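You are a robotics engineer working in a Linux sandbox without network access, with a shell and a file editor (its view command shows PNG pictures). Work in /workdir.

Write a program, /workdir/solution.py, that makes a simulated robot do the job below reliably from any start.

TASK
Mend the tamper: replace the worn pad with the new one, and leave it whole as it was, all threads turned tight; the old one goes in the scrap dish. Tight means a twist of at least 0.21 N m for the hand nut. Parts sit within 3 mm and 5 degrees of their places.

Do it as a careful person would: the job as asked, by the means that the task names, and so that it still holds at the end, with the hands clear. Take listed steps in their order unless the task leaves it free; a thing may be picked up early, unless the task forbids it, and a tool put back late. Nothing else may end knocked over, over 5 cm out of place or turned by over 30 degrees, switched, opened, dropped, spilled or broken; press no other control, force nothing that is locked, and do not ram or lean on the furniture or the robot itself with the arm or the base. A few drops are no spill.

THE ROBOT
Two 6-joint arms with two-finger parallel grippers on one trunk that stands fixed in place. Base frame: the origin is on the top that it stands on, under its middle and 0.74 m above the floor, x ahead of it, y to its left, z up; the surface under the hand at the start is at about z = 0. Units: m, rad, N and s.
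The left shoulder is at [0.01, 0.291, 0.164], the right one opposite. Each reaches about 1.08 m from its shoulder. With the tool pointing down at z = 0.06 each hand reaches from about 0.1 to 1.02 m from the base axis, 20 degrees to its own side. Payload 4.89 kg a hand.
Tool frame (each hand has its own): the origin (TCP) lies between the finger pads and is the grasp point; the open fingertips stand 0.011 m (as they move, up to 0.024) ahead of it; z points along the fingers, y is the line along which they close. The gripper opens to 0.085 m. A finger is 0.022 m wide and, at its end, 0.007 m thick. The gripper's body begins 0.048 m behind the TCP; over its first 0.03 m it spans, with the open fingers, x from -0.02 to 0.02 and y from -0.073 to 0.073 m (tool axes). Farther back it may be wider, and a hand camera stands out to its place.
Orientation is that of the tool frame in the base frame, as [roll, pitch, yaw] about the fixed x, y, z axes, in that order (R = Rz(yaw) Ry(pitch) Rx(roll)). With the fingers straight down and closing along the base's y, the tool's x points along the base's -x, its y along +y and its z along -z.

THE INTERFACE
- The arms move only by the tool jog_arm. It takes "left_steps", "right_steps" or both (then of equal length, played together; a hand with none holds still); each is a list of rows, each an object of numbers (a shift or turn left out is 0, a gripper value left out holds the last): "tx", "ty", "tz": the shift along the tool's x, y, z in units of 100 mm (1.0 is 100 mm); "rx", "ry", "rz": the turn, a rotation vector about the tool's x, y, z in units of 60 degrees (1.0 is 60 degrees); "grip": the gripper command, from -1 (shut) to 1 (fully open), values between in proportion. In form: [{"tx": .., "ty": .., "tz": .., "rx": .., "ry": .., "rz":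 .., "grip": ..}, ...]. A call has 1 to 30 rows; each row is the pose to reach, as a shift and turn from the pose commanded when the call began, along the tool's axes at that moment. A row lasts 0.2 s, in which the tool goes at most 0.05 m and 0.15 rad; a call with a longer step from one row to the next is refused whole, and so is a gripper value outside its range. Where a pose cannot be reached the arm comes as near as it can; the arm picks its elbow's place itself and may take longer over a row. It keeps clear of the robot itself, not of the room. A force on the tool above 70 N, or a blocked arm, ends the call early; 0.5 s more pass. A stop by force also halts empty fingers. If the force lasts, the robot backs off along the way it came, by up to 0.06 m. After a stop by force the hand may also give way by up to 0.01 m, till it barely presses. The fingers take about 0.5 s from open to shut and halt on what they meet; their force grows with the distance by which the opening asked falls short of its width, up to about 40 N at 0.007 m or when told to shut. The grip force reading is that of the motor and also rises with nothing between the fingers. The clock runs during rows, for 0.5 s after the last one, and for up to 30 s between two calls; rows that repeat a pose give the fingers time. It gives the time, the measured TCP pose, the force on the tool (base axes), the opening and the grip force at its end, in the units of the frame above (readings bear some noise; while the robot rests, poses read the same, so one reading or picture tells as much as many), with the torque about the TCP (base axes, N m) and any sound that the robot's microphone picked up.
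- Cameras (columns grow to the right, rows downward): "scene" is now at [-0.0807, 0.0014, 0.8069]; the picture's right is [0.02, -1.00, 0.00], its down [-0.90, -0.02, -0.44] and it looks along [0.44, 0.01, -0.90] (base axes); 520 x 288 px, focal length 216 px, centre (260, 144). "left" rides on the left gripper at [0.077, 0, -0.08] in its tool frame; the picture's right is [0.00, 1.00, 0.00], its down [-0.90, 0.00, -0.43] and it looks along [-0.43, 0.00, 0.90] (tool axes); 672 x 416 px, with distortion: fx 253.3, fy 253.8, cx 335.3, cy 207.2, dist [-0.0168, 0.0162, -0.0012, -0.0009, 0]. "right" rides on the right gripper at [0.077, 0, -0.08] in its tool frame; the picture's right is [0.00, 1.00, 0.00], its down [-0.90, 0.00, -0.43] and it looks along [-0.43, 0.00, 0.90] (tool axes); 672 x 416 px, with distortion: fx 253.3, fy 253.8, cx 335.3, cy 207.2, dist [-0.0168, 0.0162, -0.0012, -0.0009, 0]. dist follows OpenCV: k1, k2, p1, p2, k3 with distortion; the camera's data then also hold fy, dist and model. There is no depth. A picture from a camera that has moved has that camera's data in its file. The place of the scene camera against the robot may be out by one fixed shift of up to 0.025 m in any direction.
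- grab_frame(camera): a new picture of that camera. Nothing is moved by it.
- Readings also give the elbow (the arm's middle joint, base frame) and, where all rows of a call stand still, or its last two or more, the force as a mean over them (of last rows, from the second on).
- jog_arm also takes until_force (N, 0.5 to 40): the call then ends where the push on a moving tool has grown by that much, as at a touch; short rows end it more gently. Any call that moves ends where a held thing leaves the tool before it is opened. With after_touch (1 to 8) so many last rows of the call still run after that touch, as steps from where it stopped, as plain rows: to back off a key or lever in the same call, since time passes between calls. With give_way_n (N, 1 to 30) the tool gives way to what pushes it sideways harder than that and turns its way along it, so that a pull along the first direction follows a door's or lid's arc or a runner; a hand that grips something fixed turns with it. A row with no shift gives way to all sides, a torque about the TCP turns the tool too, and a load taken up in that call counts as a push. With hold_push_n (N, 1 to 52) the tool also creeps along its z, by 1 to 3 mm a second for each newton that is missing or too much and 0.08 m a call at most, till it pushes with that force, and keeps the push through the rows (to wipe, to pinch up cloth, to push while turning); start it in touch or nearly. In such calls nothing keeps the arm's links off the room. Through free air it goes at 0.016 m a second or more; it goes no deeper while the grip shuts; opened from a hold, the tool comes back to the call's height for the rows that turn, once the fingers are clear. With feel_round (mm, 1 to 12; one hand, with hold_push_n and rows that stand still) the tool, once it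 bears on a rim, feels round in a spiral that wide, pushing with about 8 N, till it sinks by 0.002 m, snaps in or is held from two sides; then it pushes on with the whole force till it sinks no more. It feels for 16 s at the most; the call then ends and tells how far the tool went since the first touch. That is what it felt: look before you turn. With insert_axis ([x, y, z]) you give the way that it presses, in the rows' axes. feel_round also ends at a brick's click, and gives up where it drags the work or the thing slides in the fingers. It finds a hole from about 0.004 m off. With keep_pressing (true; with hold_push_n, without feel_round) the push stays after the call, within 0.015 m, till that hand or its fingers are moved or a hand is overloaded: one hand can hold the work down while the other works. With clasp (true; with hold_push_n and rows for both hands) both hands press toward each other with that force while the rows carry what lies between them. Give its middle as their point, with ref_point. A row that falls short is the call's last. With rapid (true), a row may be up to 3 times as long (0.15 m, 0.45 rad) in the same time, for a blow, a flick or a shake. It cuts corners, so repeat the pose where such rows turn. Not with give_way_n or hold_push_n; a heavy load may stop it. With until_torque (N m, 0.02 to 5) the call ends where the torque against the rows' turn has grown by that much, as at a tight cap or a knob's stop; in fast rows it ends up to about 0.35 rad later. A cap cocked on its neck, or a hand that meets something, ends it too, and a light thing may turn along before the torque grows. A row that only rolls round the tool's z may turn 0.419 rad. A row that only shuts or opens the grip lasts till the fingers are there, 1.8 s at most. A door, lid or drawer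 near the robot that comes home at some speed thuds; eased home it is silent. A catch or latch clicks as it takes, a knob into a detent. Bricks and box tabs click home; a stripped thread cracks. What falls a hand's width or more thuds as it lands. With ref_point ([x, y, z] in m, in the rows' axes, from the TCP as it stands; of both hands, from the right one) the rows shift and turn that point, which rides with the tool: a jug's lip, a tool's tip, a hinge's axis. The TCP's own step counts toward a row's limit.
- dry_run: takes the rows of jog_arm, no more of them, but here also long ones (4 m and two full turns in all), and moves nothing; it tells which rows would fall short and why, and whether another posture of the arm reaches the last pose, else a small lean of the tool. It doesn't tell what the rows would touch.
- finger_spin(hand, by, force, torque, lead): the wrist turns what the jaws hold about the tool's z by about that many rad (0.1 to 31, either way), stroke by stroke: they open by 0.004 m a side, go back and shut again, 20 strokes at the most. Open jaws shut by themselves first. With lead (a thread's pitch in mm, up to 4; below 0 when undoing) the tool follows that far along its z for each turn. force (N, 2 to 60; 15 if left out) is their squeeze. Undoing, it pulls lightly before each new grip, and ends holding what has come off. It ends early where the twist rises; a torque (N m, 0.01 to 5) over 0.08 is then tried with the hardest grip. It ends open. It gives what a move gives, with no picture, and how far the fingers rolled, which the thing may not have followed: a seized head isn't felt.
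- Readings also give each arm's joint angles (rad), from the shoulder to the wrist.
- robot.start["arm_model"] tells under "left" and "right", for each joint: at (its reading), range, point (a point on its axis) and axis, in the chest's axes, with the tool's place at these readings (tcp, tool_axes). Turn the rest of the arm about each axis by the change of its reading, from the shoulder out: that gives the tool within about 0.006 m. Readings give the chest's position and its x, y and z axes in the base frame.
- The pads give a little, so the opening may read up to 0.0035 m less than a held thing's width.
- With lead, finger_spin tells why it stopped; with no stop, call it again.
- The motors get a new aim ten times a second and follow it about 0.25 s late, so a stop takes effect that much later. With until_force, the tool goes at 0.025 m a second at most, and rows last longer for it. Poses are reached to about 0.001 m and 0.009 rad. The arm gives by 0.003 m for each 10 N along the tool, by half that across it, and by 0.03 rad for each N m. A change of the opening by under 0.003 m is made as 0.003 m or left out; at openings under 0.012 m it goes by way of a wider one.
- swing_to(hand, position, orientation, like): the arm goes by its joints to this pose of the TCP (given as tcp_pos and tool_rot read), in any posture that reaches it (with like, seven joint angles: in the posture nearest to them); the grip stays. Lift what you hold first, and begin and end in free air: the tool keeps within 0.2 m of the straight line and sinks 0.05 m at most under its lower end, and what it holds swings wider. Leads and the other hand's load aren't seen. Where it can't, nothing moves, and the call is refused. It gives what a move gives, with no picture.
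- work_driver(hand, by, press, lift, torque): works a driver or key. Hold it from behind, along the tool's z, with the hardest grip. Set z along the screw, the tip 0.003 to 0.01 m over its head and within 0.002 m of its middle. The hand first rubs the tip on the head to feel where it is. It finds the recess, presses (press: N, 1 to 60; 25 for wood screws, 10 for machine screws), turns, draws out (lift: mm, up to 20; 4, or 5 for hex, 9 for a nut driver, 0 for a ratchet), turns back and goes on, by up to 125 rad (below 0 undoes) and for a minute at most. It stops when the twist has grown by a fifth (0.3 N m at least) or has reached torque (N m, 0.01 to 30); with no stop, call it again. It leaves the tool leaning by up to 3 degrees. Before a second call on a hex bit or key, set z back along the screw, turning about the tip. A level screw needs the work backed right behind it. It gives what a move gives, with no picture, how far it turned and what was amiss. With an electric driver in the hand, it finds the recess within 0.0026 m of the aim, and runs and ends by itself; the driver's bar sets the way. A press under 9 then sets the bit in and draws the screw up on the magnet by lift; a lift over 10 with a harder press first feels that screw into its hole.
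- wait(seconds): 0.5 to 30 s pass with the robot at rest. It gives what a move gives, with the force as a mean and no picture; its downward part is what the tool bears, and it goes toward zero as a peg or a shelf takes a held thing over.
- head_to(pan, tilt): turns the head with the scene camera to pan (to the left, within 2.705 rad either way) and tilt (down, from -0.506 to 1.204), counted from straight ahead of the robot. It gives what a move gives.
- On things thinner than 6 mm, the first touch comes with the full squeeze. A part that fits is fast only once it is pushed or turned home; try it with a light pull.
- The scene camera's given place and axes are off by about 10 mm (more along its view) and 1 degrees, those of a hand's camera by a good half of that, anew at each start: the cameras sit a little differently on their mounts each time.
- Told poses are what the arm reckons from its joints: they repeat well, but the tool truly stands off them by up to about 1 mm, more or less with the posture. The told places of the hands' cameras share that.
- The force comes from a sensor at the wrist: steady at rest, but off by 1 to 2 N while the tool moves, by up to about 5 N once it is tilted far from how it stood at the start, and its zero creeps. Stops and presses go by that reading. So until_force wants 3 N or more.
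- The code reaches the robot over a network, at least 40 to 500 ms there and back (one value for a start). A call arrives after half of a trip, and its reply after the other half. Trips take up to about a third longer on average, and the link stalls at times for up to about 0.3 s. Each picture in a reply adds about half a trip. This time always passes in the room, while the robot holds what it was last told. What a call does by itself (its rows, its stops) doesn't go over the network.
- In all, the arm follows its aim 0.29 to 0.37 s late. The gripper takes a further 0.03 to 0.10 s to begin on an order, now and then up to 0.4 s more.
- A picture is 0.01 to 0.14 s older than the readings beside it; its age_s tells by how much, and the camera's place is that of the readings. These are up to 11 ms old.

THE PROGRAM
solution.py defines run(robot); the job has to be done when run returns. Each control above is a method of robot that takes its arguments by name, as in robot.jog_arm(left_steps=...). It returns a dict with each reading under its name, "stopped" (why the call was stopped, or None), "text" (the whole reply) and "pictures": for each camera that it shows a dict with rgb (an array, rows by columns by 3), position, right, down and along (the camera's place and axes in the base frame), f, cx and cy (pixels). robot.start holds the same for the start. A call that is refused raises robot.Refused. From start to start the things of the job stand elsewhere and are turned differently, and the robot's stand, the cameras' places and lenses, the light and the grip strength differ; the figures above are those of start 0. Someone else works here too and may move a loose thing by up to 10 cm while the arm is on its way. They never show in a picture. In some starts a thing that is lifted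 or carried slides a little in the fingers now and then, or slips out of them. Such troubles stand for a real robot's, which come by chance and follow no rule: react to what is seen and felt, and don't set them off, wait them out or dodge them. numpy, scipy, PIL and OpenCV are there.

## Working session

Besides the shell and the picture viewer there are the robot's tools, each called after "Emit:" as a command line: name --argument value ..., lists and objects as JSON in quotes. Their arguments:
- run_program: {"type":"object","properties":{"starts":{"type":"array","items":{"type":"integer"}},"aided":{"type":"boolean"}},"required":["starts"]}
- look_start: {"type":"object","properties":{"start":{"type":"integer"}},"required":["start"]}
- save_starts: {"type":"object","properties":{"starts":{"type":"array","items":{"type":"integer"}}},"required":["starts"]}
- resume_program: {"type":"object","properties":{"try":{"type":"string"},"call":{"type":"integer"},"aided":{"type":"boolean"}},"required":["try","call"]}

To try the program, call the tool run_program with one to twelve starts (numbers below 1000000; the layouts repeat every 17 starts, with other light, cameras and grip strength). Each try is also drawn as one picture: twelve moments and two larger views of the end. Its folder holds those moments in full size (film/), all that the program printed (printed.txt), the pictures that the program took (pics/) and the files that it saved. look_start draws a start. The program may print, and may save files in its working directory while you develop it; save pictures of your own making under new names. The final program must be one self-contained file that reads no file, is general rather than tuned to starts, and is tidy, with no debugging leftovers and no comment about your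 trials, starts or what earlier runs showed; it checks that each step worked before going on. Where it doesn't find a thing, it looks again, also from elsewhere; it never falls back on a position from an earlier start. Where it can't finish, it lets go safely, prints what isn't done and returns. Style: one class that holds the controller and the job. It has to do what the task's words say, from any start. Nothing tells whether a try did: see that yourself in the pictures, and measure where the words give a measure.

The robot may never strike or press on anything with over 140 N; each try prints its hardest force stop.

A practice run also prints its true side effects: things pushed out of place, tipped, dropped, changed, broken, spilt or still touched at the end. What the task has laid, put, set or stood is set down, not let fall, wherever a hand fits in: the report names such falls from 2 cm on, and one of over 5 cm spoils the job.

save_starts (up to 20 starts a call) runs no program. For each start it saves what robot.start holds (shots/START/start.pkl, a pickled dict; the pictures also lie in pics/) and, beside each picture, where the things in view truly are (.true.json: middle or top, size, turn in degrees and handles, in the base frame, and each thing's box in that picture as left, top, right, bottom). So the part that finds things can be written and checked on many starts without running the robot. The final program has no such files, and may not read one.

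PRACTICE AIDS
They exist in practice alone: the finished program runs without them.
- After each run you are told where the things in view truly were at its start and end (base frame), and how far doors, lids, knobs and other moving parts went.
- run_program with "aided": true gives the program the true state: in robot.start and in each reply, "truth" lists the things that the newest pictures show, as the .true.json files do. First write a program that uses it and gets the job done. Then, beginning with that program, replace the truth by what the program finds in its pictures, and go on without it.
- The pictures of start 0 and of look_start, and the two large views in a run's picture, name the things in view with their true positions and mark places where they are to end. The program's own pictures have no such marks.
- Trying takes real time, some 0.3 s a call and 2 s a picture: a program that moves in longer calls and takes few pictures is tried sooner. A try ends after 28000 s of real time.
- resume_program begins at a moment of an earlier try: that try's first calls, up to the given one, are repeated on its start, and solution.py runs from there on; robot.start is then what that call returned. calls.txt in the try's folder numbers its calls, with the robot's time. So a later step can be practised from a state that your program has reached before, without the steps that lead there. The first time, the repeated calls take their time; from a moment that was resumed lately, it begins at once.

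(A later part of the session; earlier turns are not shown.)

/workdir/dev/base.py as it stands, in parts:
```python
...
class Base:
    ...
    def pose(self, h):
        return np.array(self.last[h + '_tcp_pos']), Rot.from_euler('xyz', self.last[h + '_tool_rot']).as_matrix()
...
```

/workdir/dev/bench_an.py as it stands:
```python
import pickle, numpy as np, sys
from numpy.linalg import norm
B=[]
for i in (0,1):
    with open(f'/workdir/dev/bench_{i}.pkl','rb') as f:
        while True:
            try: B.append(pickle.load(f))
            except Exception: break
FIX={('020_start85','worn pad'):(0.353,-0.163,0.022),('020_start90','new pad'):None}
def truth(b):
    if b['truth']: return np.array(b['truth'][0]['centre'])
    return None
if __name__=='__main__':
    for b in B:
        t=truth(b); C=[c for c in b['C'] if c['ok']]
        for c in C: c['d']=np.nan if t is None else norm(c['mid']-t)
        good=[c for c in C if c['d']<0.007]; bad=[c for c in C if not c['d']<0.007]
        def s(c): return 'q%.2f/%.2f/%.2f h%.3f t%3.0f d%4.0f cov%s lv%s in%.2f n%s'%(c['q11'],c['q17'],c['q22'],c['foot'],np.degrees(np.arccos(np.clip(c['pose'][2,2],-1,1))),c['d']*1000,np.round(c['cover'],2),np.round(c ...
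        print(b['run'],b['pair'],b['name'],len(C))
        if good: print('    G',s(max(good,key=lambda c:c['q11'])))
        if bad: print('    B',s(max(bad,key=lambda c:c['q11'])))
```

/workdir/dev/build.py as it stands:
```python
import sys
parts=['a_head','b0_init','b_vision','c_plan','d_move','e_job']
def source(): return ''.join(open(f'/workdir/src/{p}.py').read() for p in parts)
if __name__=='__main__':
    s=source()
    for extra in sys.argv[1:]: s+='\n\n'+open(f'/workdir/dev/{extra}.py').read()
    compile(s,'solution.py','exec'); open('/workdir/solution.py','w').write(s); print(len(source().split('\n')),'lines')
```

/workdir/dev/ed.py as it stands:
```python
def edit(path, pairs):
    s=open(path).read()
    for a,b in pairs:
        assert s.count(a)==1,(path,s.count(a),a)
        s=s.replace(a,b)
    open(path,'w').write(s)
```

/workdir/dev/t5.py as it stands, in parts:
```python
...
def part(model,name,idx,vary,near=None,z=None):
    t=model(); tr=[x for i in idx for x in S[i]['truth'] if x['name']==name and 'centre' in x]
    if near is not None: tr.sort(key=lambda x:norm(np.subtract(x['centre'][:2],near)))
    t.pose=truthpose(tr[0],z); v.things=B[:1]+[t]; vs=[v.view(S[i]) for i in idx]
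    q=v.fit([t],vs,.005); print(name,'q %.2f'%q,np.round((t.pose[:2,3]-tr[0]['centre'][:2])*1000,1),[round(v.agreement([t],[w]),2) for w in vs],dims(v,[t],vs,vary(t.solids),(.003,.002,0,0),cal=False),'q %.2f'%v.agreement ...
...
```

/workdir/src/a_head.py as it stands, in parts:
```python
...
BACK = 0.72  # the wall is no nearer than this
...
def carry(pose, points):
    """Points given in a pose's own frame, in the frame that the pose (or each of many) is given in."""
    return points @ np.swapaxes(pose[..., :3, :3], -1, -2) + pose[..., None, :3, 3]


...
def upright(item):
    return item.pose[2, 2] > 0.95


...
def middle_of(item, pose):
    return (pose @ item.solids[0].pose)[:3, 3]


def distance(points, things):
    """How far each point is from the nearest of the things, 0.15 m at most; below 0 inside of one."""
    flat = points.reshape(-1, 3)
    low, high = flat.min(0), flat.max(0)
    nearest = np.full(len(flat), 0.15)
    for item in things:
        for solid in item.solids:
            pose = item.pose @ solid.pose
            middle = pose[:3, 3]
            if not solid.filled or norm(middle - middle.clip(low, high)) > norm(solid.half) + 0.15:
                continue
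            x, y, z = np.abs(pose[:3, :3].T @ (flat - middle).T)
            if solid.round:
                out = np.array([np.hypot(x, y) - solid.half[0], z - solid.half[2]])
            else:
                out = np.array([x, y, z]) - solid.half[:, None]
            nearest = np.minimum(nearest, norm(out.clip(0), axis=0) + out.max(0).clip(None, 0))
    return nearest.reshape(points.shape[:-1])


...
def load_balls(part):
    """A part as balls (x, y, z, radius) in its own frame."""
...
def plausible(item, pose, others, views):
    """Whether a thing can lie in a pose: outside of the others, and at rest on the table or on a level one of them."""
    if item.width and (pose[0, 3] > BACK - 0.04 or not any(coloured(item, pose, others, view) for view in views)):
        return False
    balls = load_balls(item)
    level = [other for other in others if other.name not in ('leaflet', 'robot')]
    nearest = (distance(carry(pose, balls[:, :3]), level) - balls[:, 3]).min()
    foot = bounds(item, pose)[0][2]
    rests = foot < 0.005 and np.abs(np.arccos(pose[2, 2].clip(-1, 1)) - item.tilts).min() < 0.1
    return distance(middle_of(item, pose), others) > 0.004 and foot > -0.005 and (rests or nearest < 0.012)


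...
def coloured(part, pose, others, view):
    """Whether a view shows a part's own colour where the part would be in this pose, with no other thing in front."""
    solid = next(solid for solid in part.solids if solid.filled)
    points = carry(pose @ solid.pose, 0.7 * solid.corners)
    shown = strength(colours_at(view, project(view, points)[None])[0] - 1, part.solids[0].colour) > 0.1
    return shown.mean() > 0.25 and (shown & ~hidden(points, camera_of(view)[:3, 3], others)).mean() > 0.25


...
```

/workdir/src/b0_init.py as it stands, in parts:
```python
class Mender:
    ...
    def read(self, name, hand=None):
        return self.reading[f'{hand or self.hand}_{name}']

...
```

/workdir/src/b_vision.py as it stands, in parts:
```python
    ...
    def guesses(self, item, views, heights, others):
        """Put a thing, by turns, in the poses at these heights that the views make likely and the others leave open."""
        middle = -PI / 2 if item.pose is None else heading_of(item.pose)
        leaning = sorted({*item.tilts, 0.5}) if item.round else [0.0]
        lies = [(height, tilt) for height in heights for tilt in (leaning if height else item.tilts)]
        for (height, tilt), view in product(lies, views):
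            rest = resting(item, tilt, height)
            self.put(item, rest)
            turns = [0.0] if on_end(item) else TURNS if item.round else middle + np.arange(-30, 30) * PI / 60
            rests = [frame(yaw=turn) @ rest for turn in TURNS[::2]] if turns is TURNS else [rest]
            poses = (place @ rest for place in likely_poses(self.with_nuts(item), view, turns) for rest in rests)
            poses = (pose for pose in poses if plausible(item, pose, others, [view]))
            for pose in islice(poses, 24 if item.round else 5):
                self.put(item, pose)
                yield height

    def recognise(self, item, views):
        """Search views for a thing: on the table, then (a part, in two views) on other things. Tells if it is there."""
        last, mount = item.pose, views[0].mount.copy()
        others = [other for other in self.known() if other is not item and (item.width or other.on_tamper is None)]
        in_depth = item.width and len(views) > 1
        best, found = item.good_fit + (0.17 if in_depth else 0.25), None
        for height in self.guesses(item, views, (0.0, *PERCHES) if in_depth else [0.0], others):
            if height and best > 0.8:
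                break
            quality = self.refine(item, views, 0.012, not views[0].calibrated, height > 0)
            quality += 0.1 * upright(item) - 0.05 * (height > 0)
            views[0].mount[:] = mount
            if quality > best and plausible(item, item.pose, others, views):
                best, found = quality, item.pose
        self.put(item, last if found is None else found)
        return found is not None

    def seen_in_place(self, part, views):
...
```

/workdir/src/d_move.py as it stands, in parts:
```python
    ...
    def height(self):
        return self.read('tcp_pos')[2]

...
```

```bash
cd /workdir; cat > /tmp/e1.py <<'EOF'
exec(open('dev/ed.py').read())
edit('src/a_head.py',[('''    """Whether a thing can lie in a pose: outside of the others, and at rest on the table or on a level one of them."""
    if item.width and (pose[0, 3] > BACK - 0.04 or not any(coloured(item, pose, others, view) for view in views)):
        return False
    balls = load_balls(item)
''','''    """Whether a thing can lie in a pose: outside of the others, and at rest on the table or on a level one of them.

    A part has to show its colour there. Off the table it has to in all the views, as it takes two to tell a height.
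    """
    shown = [not item.width or pose[0, 3] < BACK - 0.04 and coloured(item, pose, others, view) for view in views]
    if not any(shown) or distance(middle_of(item, pose), others) < 0.004:
        return False
    balls = load_balls(item)
'''),
('''    return distance(middle_of(item, pose), others) > 0.004 and foot > -0.005 and (rests or nearest < 0.012)
''','''    sunk = foot < -0.005 or item.round and (distance(inner_points(item, pose), others) < 0).mean() > 0.2
    return not sunk and (rests or nearest < 0.012 and all(shown))
'''),
('''    solid = next(solid for solid in part.solids if solid.filled)
    points = carry(pose @ solid.pose, 0.7 * solid.corners)
    shown =''','''    points = inner_points(part, pose)
    shown ='''),
('''def distance(points, things):''','''def inner_points(item, pose):
    """Points well inside of a thing's main body."""
    solid = next(solid for solid in item.solids if solid.filled)
    return carry(pose @ solid.pose, 0.7 * solid.corners)


def distance(points, things):'''),
])
edit('src/b_vision.py',[("if item.round else [0.0]\n        lies","if item.round else [0.0, 0.5, -0.5]\n        lies")])
EOF
python3 /tmp/e1.py; cat dev/t27.py; cat dev/rv.py; cat /tmp/b0.txt /tmp/b1.txt | wc -l
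```

```text
"""recognition on logged pairs with the current source: RUN:a,b:name ..."""
exec(open('/workdir/dev/rv.py').read())
ims=[]
for arg in sys.argv[1:]:
    run,pairs,name=arg.split(':'); k=int(run.split('start')[1]); R=list(records(run))
    for pair in pairs.split(';'):
        a,b=map(int,pair.split(',')); _,v1=restore(R[a],k); m,v2=restore(R[b],k); views=[v1,v2]
        p=[p for p in m.parts if p.name==name and p.on_tamper is None][0]; t0=time.time()
        ok=m.recognise(p,views)
        print(run,pair,ok,np.round(carry(p.pose,np.mean(bounds(p,np.eye(4)),0)[None])[0],4),'h%.0f t%.0f'%(np.degrees(heading_of(p.pose)),np.degrees(np.arccos(p.pose[2,2]))),'q%.2f'%m.agreement([p],views),'%.0fs'%(time.time()-t0),[(t['centre'],t['tilt']) for t in R[b]['truth'] or [] if t.get('tilt',0)>3],flush=True)
"""replay of recorded views: rv.load('011_start17') -> list of (record, Mender with the state then, view)"""
import sys,os
os.environ['OMP_NUM_THREADS']='1'; os.environ['OPENBLAS_NUM_THREADS']='1'
exec(open('/workdir/dev/vt.py').read())
def records(run):
    f=open('/workdir/runs/%s/views.pkl'%run,'rb')
    while True:
        try: yield pickle.load(f)
        except EOFError: return
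def restore(r,k):
    m=V(k); fresh=dict(vars(m)); st=r['state']
    for key in('mount','grey','calibrated','camera_to_tool','hand','grasp'): setattr(m,key,st[key])
    old=[st['tamper'],st['dish'],st['leaflet'],*st['parts']]
    for a,b in zip([m.tamper,m.dish,m.leaflet,*m.parts],old):
        a.pose,a.home,a.on_tamper=b.pose,b.home,b.on_tamper
        if b is st['held']: m.held=a
        if b.name=='worn pad': a.name=b.name; a.solids[0].colour,a.solids[1].colour=BROWN,BROWN
    m.reading=r['reading']; m.robot.s=r['picture']
    return m,m.look()
36
```

```bash
cd /workdir; cat > /tmp/e1.py <<'EOF'
exec(open('dev/ed.py').read())
edit('src/b_vision.py',[('''        best, found = item.good_fit + (0.17 if in_depth else 0.25), None
''','''        best, found = 0, None
'''),
('''            quality += 0.1 * upright(item) - 0.05 * (height > 0)
            views[0].mount[:] = mount
            if quality > best and plausible(item, item.pose, others, views):
                best, found = quality, item.pose
''','''            views[0].mount[:] = mount
            convincing = quality > item.good_fit + (0.2 if height else 0.07 if in_depth else 0.15)
            score = quality + 0.1 * upright(item) - 0.05 * (height > 0)
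            if convincing and score > best and plausible(item, item.pose, others, views):
                best, found = score, item.pose
''')])
EOF
python3 /tmp/e1.py; python3 dev/build.py; timeout 560 python3 dev/t27.py "020_start94:63,64:worn pad" "020_start90:73,74:new pad" "020_start84:32,33:top bar"
```

```text
1407 lines
020_start94 63,64 True [ 0.2402 -0.1629  0.022 ] h-114 t90 q0.53 96s [([0.24, -0.161, 0.022], 90)]
020_start90 73,74 True [0.2393 0.1048 0.022 ] h177 t90 q0.56 110s []
020_start84 32,33 True [0.2785 0.1169 0.0142] h-85 t33 q0.74 49s [([0.278, 0.117, 0.014], 30)]
```

```bash
cd /workdir; pkill -f bench.py; python3 dev/bench_an.py | sed -n '85,200p'; cat dev/butter2.py; cat dev/hm.py; cat dev/tail.py
```

```text
    B q0.42/0.42/0.42 h0.067 t 39 d 263 cov[nan  1.] lv[ nan 0.79] in0.06 n[0, 23]
020_start89 (26, 27) hand nut 8
    B q0.42/0.45/0.46 h-0.001 t 65 d 332 cov[1. 1.] lv[0.34 0.34] in0.47 n[22, 15]
020_start89 (27, 28) hand nut 69
    G q0.93/0.93/0.93 h0.108 t 33 d   3 cov[1. 1.] lv[0.7  0.57] in0.17 n[44, 32]
    B q0.90/0.90/0.90 h0.108 t129 d   8 cov[1. 1.] lv[0.71 0.57] in0.02 n[43, 32]
020_start89 (52, 53) worn pad 64
    G q0.86/0.92/0.92 h0.011 t112 d   3 cov[1. 1.] lv[0.3  0.37] in0.02 n[44, 62]
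    B q0.54/0.61/0.61 h0.011 t110 d  21 cov[0.94 1.  ] lv[0.26 0.34] in0.28 n[34, 40]
020_start89 (54, 55) worn pad 21
    G q0.72/0.87/0.87 h0.013 t109 d   2 cov[1. 1.] lv[0.36 0.39] in0.02 n[59, 68]
    B q0.45/0.49/0.49 h0.005 t125 d  36 cov[0.89 0.85] lv[0.27 0.28] in0.25 n[49, 56]
020_start87 (46, 47) worn pad 47
    G q0.75/0.85/0.91 h0.000 t111 d   1 cov[1. 1.] lv[0.3  0.37] in0.00 n[52, 69]
    B q0.58/0.67/0.72 h0.006 t 96 d  11 cov[0.89 1.  ] lv[0.25 0.37] in0.00 n[59, 74]
020_start87 (48, 49) worn pad 20
    G q0.85/0.91/0.93 h0.000 t111 d   1 cov[1. 1.] lv[0.37 0.3 ] in0.00 n[72, 65]
    B q0.39/0.45/0.49 h0.001 t 10 d 242 cov[0.47 0.84] lv[0.09 0.2 ] in0.20 n[46, 46]
020_start85 (38, 39) hand nut 56
    G q0.93/0.93/0.93 h-0.000 t180 d   1 cov[1. 1.] lv[0.46 0.58] in0.00 n[30, 31]
    B q0.43/0.46/0.50 h-0.005 t 27 d 186 cov[1. 1.] lv[0.32 0.45] in0.44 n[25, 21]
020_start85 (40, 41) hand nut 29
    G q0.94/0.94/0.94 h-0.000 t180 d   1 cov[1. 1.] lv[0.49 0.5 ] in0.00 n[30, 31]
    B q0.37/0.37/0.37 h-0.001 t 71 d 305 cov[1. 1.] lv[0.27 0.27] in0.33 n[15, 20]
TRIES, PATIENCE = 8, 600


def butter(m):
    """Practice only: lets bars and pads fall in awkward places beside the tamper, to try the recovery."""
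    rng = np.random.default_rng(int(abs(np.asarray(m.robot.start['pictures']['scene']['rgb'], int).sum())) % 100003)
    lift, bring, done = m.lift, m.bring, set()
    def lift_(part):
        fresh = m.held is None
        lift(part)
        if not fresh or part.name in done or part.name in ('hand nut', 'spacer'):
            return
        done.add(part.name)
        for _ in range(60):
            side = rng.choice([-1, 1])
            if part.round:
                kind = rng.choice(['on', 'edge', 'beside'])
                y = dict(on=rng.uniform(0.015, 0.035), edge=rng.uniform(0.045, 0.058), beside=rng.uniform(0.06, 0.1))[kind]
                where = m.tamper.pose @ frame(rng.uniform(0.01, 0.05), side * y, rng.uniform(0.07, 0.12), 0, 0, 0)
                tools = [where @ frame(yaw=t) @ frame(pitch=rng.uniform(0, 0.5)) @ inv(m.grasp) for t in TURNS]
            else:
                kind = rng.choice(['near', 'lean', 'roll'], p=[0.4, 0.4, 0.2])
                if kind == 'roll':
                    spots = m.spots(part, part.pose)
                    tools = [raised(spots[rng.integers(min(len(spots), 60))][1], 0.035) @ frame(roll=side * 1.1) @ inv(m.grasp)]
                else:
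                    y = rng.uniform(0.062, 0.07) if kind == 'near' else rng.uniform(0.047, 0.056)
                    tools = [m.tamper.pose @ frame(rng.normal(0, 0.015), side * y, z, 0, 0, t + yaw) @ inv(m.grasp)
                             for yaw in [rng.normal(0, 0.02)] for z in (0.025, 0.04, 0.06) for t in (0, PI)]
            tools = [t for t in tools if m.clearance(m.hand, [t], part.width + 0.006, laden=True)[0] > 0.004]
            if tools and m.approach((m.hand, [t]) for t in tools):
                m.say('DROP', part.name, kind)
                return drop(part)
    def drop(part):
        m.held = None
        m.set_gap(part.width + 0.006)
        m.rise(0.07)
        m.set_gap(0)
        m.held = part
        raise m.lose()
    def bring_(part, target):
        if part is m.guide_bar and target is m.tamper:
            raise KeyboardInterrupt
        return bring(part, target)
    def mend_():
        try:
            mend()
        except KeyboardInterrupt:
            print('all four recovered')
            m.withdraw()
    mend = m.mend
    m.lift, m.bring, m.mend = lift_, bring_, mend_
"""the practice harness on the mock: hm.py LAYOUT extras..."""
import sys; argv=sys.argv; __name__='x'
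exec(open('/workdir/dev/mock.py').read())
for e in argv[2:]: exec(open('/workdir/dev/%s.py'%e).read())
os.makedirs('/tmp/hm',exist_ok=True); os.chdir('/tmp/hm'); m=Mock(int(argv[1]),0,''); run(m); print(m.verdict() or 'OK')
import pickle, traceback


class Tap:
    """Practice only: passes calls on to the robot and keeps a record."""
    def __init__(self, robot):
        self.robot, self.start, self.Refused = robot, robot.start, robot.Refused
        self.n = 0; self.raw = open('raw.txt', 'w'); self.truth = None; self.picture = None
    def __getattr__(self, name):
        def call(**kw):
            self.n += 1
            try:
                r = getattr(self.robot, name)(**kw)
            except self.Refused as e:
                print(self.n, name, 'REFUSED', e, file=self.raw, flush=True); raise
            h = 'left' if 'left_steps' in kw or kw.get('camera') == 'left' else 'right'
            rows = kw.get(h + '_steps', [{}])
            opts = {k: v for k, v in kw.items() if 'steps' not in k}
            text = r.get('text', '')
            extra = text[:400] if 'fall short' in text or 'feel_round' in kw or any(w in text for w in ('thud', 'crack', 'click', 'ound')) else ''
            print(self.n, r.get('time_s'), name, h, len(rows), {k: round(v, 3) for k, v in rows[-1].items() if abs(v) > 5e-4}, opts or '',
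                  *[r.get(f'{h}_{k}', '') for k in ('tcp_pos', 'tool_rot', 'wrist_force', 'ft_torque', 'finger_gap', 'finger_force')],
                  r.get('stopped') or '', extra.replace('\n', ' | '), file=self.raw, flush=True)
            if name == 'grab_frame': self.truth, self.picture = r.get('truth'), r['pictures'][kw['camera']]
            return r
        return call


def run(robot):
    tap = Tap(robot); log = open('log.txt', 'w'); store = open('views.pkl', 'wb')
    m = traced(tap, log); look, bring = m.look, m.bring; count = [0]
    def state(): return {k: v for k, v in vars(m).items() if k not in ('robot', 'view', 'bare', 'reading') and not callable(v)}
    def look_():
        v = look()
        pickle.dump(dict(n=tap.n, picture=tap.picture, truth=tap.truth, state=state(), reading={k: x for k, x in m.reading.items() if k != 'pictures'}), store); store.flush()
        off = []
        for t in tap.truth or []:
            own = [p for p in m.known() if p.name.split()[-1] == t['name'].split()[-1].replace('plate', 'tamper') and 'centre' in t]
            if not own: continue
            def mid(p):
                c = np.vstack([carry(s.pose, s.corners) for s in p.solids]); return carry(p.pose, (c.min(0) + c.max(0))[None] / 2)[0]
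            p = min(own, key=lambda p: norm(mid(p) - t['centre'])); d = (np.array(t['centre']) - mid(p)) * 1000
            if p is m.held or norm(d) > 3 or t['tilt'] > 1:
                off.append('%s%s d(%.1f %.1f %.1f) y%.1f t%s' % ('*' * (p is m.held), p.name, *d, 0 if p.round else (t['yaw'] - np.degrees(heading_of(p.pose)) + 90) % 180 - 90, t['tilt']))
        m.say('LOOK', count[0], 'call', tap.n, '; '.join(off)); count[0] += 1
        return v
    def bring_(*a):
        m.say('CALL', tap.n)
        pickle.dump(dict(state(), bare=m.bare), open('state_%d.pkl' % tap.n, 'wb'))
        return bring(*a)
    m.look, m.bring = look_, bring_
    if 'butter' in globals(): butter(m)
    try:
        m.mend()
    except Exception:
        traceback.print_exc(file=log); log.flush(); print('CRASH', traceback.format_exc()[-200:])
    print('t=%.0f' % m.reading['time_s'], len(m.setbacks), 'setbacks')
```

```bash
cd /workdir; (timeout 500 python3 dev/mock.py 0,1,2,3,4,5 1 > /tmp/m0.txt 2>&1 &) ; timeout 500 python3 dev/mock.py 6,7,8,9,10,11 2 > /tmp/m1.txt 2>&1; sleep 20; cat /tmp/m0.txt /tmp/m1.txt | tail -40
```

```text
The tamper is mended.
LAYOUT 0 OK sim 939 s, 369 calls, 69 pics, real 45 s setbacks []
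The tamper is mended.
LAYOUT 1 OK sim 938 s, 371 calls, 72 pics, real 47 s setbacks []
The tamper is mended.
LAYOUT 2 OK sim 956 s, 373 calls, 72 pics, real 45 s setbacks []
The tamper is mended.
LAYOUT 3 OK sim 948 s, 371 calls, 72 pics, real 44 s setbacks []
The tamper is mended.
LAYOUT 4 OK sim 935 s, 367 calls, 69 pics, real 41 s setbacks []
The tamper is mended.
LAYOUT 5 OK sim 942 s, 371 calls, 72 pics, real 43 s setbacks []
The tamper is mended.
LAYOUT 6 OK sim 949 s, 370 calls, 72 pics, real 48 s setbacks []
The tamper is mended.
LAYOUT 7 OK sim 920 s, 364 calls, 67 pics, real 45 s setbacks []
The tamper is mended.
LAYOUT 8 OK sim 982 s, 413 calls, 72 pics, real 45 s setbacks []
The tamper is mended.
LAYOUT 9 OK sim 1010 s, 424 calls, 71 pics, real 42 s setbacks []
The tamper is mended.
LAYOUT 10 OK sim 937 s, 370 calls, 72 pics, real 43 s setbacks []
The tamper is mended.
LAYOUT 11 OK sim 947 s, 371 calls, 70 pics, real 39 s setbacks []
```

```bash
cd /workdir; (timeout 560 python3 dev/mock.py 12,13,14,15,16 3 slp > /tmp/m0.txt 2>&1 &) ; timeout 560 python3 dev/hm.py 3 trace butter2 tail 2>&1 | tail; grep -n "DROP\|SETBACK\|setback\|drag" /tmp/hm/log.txt | head -40; cat /tmp/m0.txt
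```

```text
   [mock 383] FALL top bar 0.04
   [mock 408] touch top bar
   [mock 408] dragged top bar [0.    0.045]
   [mock 433] touch top bar
   [mock 434] dragged top bar [-0.039  0.022]
287: 381.6  DROP top bar near
   [mock 226] slip hand nut 0.098
   [mock 226] lands [0.247 0.116 0.021] -1.0
   [mock 294] touch tamper
```

```bash
cd /workdir; sed -n '280,420p' /tmp/hm/log.txt | cut -c1-200; cat /tmp/m0.txt
```

```text
 375.0   rise(-0.048, 0.01, until_force=8) -> False right <0.4060 0.0880 0.1140 h89.0 t0.0> F [0, 0, 0.0] T 0 g 0.048
 376.5  set_gap(0) -> None right <0.4060 0.0880 0.1140 h89.0 t0.0> F [0, 0, 0.0] T 0 g 0.03
 376.5  lift(top bar)
 378.5   rise(0.048, 0.01, until_force=15) -> False right <0.4060 0.0880 0.1620 h89.0 t0.0> F [0, 0, 0.0] T 0 g 0.03
 378.5  approach(<generator object butter)
 378.5   in_reach([9]) -> True
 381.6  .. -> [<0.3379 0.0854 0.0660 h90.8 t0.0>] right <0.3380 0.0850 0.0660 h91.0 t0.0> F [0, 0, 0.0] T 0 g 0.03
 381.6  DROP top bar near
 383.1  set_gap(0.036) -> None right <0.3380 0.0850 0.0660 h91.0 t0.0> F [0, 0, 0.0] T 0 g 0.036
 384.5  rise(0.07) -> False right <0.3380 0.0850 0.1360 h91.0 t0.0> F [0, 0, 0.0] T 0 g 0.036
 386.0  set_gap(0) -> None right <0.3380 0.0850 0.1360 h91.0 t0.0> F [0, 0, 0.0] T 0 g 0.0
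 386.0  !! bring(top bar, None) RuntimeError('the top bar slipped out of the fingers')
 386.0 recover()
 387.5  set_gap(0.04) -> None right <0.3380 0.0850 0.1360 h91.0 t0.0> F [0, 0, 0.0] T 0 g 0.04
 389.3  rise(0.034, 0.01, until_force=30) -> False right <0.3380 0.0850 0.1700 h91.0 t0.0> F [0, 0, 0.0] T 0 g 0.04
 389.3 CALL 210
 389.3 bring(top bar, None)
 389.3  reach_for(top bar, None)
 389.3   approach(<generator object Mender)
 389.3   .. -> None right <0.3380 0.0850 0.1700 h91.0 t0.0> F [0, 0, 0.0] T 0 g 0.04
 389.3   approach(<generator object Mender)
 389.3   .. -> None right <0.3380 0.0850 0.1700 h91.0 t0.0> F [0, 0, 0.0] T 0 g 0.04
 389.3   find(top bar)
 389.3    approach(<generator object Mender)
 389.3     in_reach([4]) -> True
 391.4    .. -> [<0.4180 0.0865 0.3000 h90.0 t0.0>] right <0.4180 0.0870 0.3000 h90.0 t0.0> F [0, 0, 0.0] T 0 g 0.04
 391.4    LOOK 32 call 213 
 391.4    approach(<generator object Mender)
 391.4     in_reach([5]) -> True
 394.1    .. -> [<0.2580 0.0837 0.3000 h90.0 t0.0>] right <0.2580 0.0840 0.3000 h90.0 t0.0> F [0, 0, 0.0] T 0 g 0.04
 394.1    LOOK 33 call 216 
 394.1    recognise(top bar, [view view]) -> True <0.3380 0.0850 0.0000 h-89.0 t0.0>
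 394.1   find(top bar) -> None <0.3380 0.0850 0.0000 h-89.0 t0.0>
 394.1   approach(<generator object Mender)
 394.1   .. -> None right <0.2580 0.0840 0.3000 h90.0 t0.0> F [0, 0, 0.0] T 0 g 0.04
 394.1   approach(<generator object Mender)
 394.1   .. -> None right <0.2580 0.0840 0.3000 h90.0 t0.0> F [0, 0, 0.0] T 0 g 0.04
 394.1   find(top bar)
 394.1    approach(<generator object Mender)
 394.1     in_reach([5]) -> True
 396.8    .. -> [<0.4180 0.0864 0.3000 h60.0 t0.0>] right <0.4180 0.0860 0.3000 h60.0 t0.0> F [0, 0, 0.0] T 0 g 0.04
 396.8    LOOK 34 call 219 
 396.8    approach(<generator object Mender)
 396.8     in_reach([4]) -> True
 399.3    .. -> [<0.2580 0.0836 0.3000 h60.0 t0.0>] right <0.2580 0.0840 0.3000 h60.0 t0.0> F [0, 0, 0.0] T 0 g 0.04
 399.3    LOOK 35 call 222 
 399.3    recognise(top bar, [view view]) -> True <0.3380 0.0850 -0.0000 h-89.0 t0.0>
 399.3   find(top bar) -> None <0.3380 0.0850 -0.0000 h-89.0 t0.0>
 399.3   approach(<generator object Mender)
 399.3    in_reach([5]) -> True
 401.6   .. -> [3] right <0.3380 0.0850 0.2400 h60.0 t0.0> F [0, 0, 0.0] T 0 g 0.04
 403.1   set_gap(0) -> None right <0.3380 0.0850 0.2400 h60.0 t0.0> F [0, 0, 0.0] T 0 g 0.0
 405.1   move(<0.3380 0.0850 0.0530 h60.0 t0.0>) -> False right <0.3380 0.0850 0.0530 h60.0 t0.0> F [0, 0, 0.0] T 0 g 0.0
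 407.7   rise(-0.02105, 0.002, until_force=5) -> True right <0.3380 0.0850 0.0360 h60.0 t0.0> F [0, 0, 0.0] T 0 g 0.0
 408.5   move(<0.3380 0.1300 0.0360 h60.0 t0.0>, 0.004, hold_push_n=10) -> False right <0.3380 0.1300 0.0360 h60.0 t0.0> F [0, 0, 0.0] T 0 g 0.0
 409.9   rise(0.06) -> False right <0.3380 0.1300 0.0960 h60.0 t0.0> F [0, 0, 0.0] T 0 g 0.0
 409.9   find(top bar)
 409.9    approach(<generator object Mender)
 409.9     in_reach([6]) -> True
 412.4    .. -> [<0.4180 0.1314 0.3000 h60.0 t0.0>] right <0.4180 0.1310 0.3000 h60.0 t0.0> F [0, 0, 0.0] T 0 g 0.0
 412.4    LOOK 36 call 232 
 412.4    approach(<generator object Mender)
 412.4     in_reach([5]) -> True
 415.1    .. -> [<0.2580 0.1286 0.3000 h60.0 t0.0>] right <0.2580 0.1290 0.3000 h60.0 t0.0> F [0, 0, 0.0] T 0 g 0.0
 415.1    LOOK 37 call 235 
 415.1    recognise(top bar, [view view]) -> True <0.3380 0.1300 -0.0000 h-89.0 t0.0>
 415.1   find(top bar) -> None <0.3380 0.1300 -0.0000 h-89.0 t0.0>
 415.1   approach(<generator object Mender)
 415.1   .. -> None right <0.2580 0.1290 0.3000 h60.0 t0.0> F [0, 0, 0.0] T 0 g 0.0
 415.1   approach(<generator object Mender)
 415.1   .. -> None right <0.2580 0.1290 0.3000 h60.0 t0.0> F [0, 0, 0.0] T 0 g 0.0
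 415.1   find(top bar)
 415.1    approach(<generator object Mender)
 415.1     in_reach([4]) -> True
 417.6    .. -> [<0.4180 0.1314 0.3000 h60.0 t0.0>] right <0.4180 0.1310 0.3000 h60.0 t0.0> F [0, 0, 0.0] T 0 g 0.0
 417.6    LOOK 38 call 238 
 417.6    approach(<generator object Mender)
 417.6     in_reach([5]) -> True
 420.3    .. -> [<0.2580 0.1286 0.3000 h60.0 t0.0>] right <0.2580 0.1290 0.3000 h60.0 t0.0> F [0, 0, 0.0] T 0 g 0.0
 420.3    LOOK 39 call 241 
 420.3    recognise(top bar, [view view]) -> True <0.3380 0.1300 0.0000 h-89.0 t0.0>
 420.3   find(top bar) -> None <0.3380 0.1300 0.0000 h-89.0 t0.0>
 420.3   !! reach_for(top bar, None) RuntimeError('no way to grip the top bar')
 420.3 recover()
 422.2  set_gap(0.04) -> None right <0.2580 0.1290 0.3000 h60.0 t0.0> F [0, 0, 0.0] T 0 g 0.04
 423.4  rise(0, 0.01, until_force=30) -> False right <0.2580 0.1290 0.3000 h60.0 t0.0> F [0, 0, 0.0] T 0 g 0.04
 423.4 CALL 243
 423.4 bring(top bar, None)
 423.4  reach_for(top bar, None)
 423.4   approach(<generator object Mender)
 423.4    in_reach([15]) -> True
 427.3   .. -> [3] right <0.3440 0.1260 0.2400 h-30.0 t17.0> F [0, 0, 0.0] T 0 g 0.04
 428.8   set_gap(0) -> None right <0.3440 0.1260 0.2400 h-30.0 t17.0> F [0, 0, 0.0] T 0 g 0.0
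 430.8   move(<0.3441 0.1264 0.0530 h-30.0 t17.2>) -> False right <0.3440 0.1260 0.0530 h-30.0 t17.0> F [0, 0, 0.0] T 0 g 0.0
 433.4   rise(-0.02212, 0.002, until_force=5) -> True right <0.3440 0.1260 0.0360 h-30.0 t17.0> F [0, 0, 0.0] T 0 g 0.0
 434.2   move(<0.3050 0.1485 0.0360 h-30.0 t17.0>, 0.004, hold_push_n=10) -> False right <0.3050 0.1480 0.0360 h-30.0 t17.0> F [0, 0, 0.0] T 0 g 0.0
 435.6   rise(0.06) -> False right <0.3050 0.1480 0.0960 h-30.0 t17.0> F [0, 0, 0.0] T 0 g 0.0
 435.6   find(top bar)
 435.6    approach(<generator object Mender)
 435.6     in_reach([13]) -> True
 439.5    .. -> [<0.3790 0.1539 0.3000 h60.0 t0.0>] right <0.3790 0.1540 0.3000 h60.0 t0.0> F [0, 0, 0.0] T 0 g 0.0
 439.5    LOOK 40 call 253 
 439.5    approach(<generator object Mender)
 439.5     in_reach([9]) -> True
 443.0    .. -> [<0.2190 0.1511 0.3000 h0.0 t0.0>] right <0.2190 0.1510 0.3000 h-0.0 t0.0> F [0, 0, 0.0] T 0 g 0.0
 443.0    LOOK 41 call 256 
 443.0    recognise(top bar, [view view]) -> True <0.2989 0.1520 0.0000 h-89.0 t0.0>
 443.0   find(top bar) -> None <0.2989 0.1520 0.0000 h-89.0 t0.0>
 443.0   find(new pad)
 443.0    approach(<generator object Mender)
 443.0     in_reach([5]) -> True
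 445.7    .. -> [<0.2309 0.2726 0.3000 h30.0 t0.0>] right <0.2310 0.2730 0.3000 h30.0 t0.0> F [0, 0, 0.0] T 0 g 0.0
 445.7    LOOK 42 call 259 
 445.7    approach(<generator object Mender)
 445.7     in_reach([5]) -> True
 448.4    .. -> [<0.2309 0.1126 0.3000 h30.0 t0.0>] right <0.2310 0.1130 0.3000 h30.0 t0.0> F [0, 0, 0.0] T 0 g 0.0
 448.4    LOOK 43 call 262 
 448.4    recognise(new pad, [view view]) -> True <0.2699 0.1700 0.0000 h-0.0 t0.0>
 448.4   find(new pad) -> None <0.2699 0.1700 0.0000 h-0.0 t0.0>
 448.4   find(hand nut)
 448.4    approach(<generator object Mender)
 448.4     in_reach([5]) -> True
 451.1    .. -> [<0.2897 0.0282 0.3000 h0.0 t0.0>] right <0.2900 0.0280 0.3000 h-0.0 t0.0> F [0, 0, 0.0] T 0 g 0.0
 451.1    LOOK 44 call 265 
 451.1    approach(<generator object Mender)
 451.1     in_reach([9]) -> True
 454.6    .. -> [<0.2003 0.1608 0.3000 h60.0 t0.0>] right <0.2000 0.1610 0.3000 h60.0 t0.0> F [0, 0, 0.0] T 0 g 0.0
 454.6    LOOK 45 call 268 
 454.6    recognise(hand nut, [view view]) -> False <0.2450 0.0945 0.0000 h-146.0 t0.0>
 454.6    approach(<generator object Mender)
 454.6     in_reach([10]) -> True
 458.3    .. -> [<0.3200 0.0000 0.3800 h-0.0 t25.8>] right <0.3200 -0.0000 0.3800 h0.0 t26.0> F [0, 0, 0.0] T 0 g 0.0
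 458.3    LOOK 46 call 271 
 458.3    recognise(hand nut, [view view]) -> False <0.2450 0.0945 0.0000 h-146.0 t0.0>
 458.3    approach(<generator object Mender)
 458.3     park()
 462.3     in_reach([12]) -> True
 466.0    .. -> [<0.4200 0.2000 0.3800 h-0.0 t25.8>] left <0.4200 0.2000 0.3800 h0.0 t26.0> F [0, 0, 0.0] T 0 g 0.085
 466.0    LOOK 47 call 275 
 466.0    recognise(hand nut, [view view]) -> True <0.2791 0.0620 0.0256 h63.1 t59.0>
 466.0    approach(<generator object Mender)
   [mock 226] slip hand nut 0.098
   [mock 226] lands [0.247 0.116 0.021] -1.0
   [mock 294] touch tamper
```

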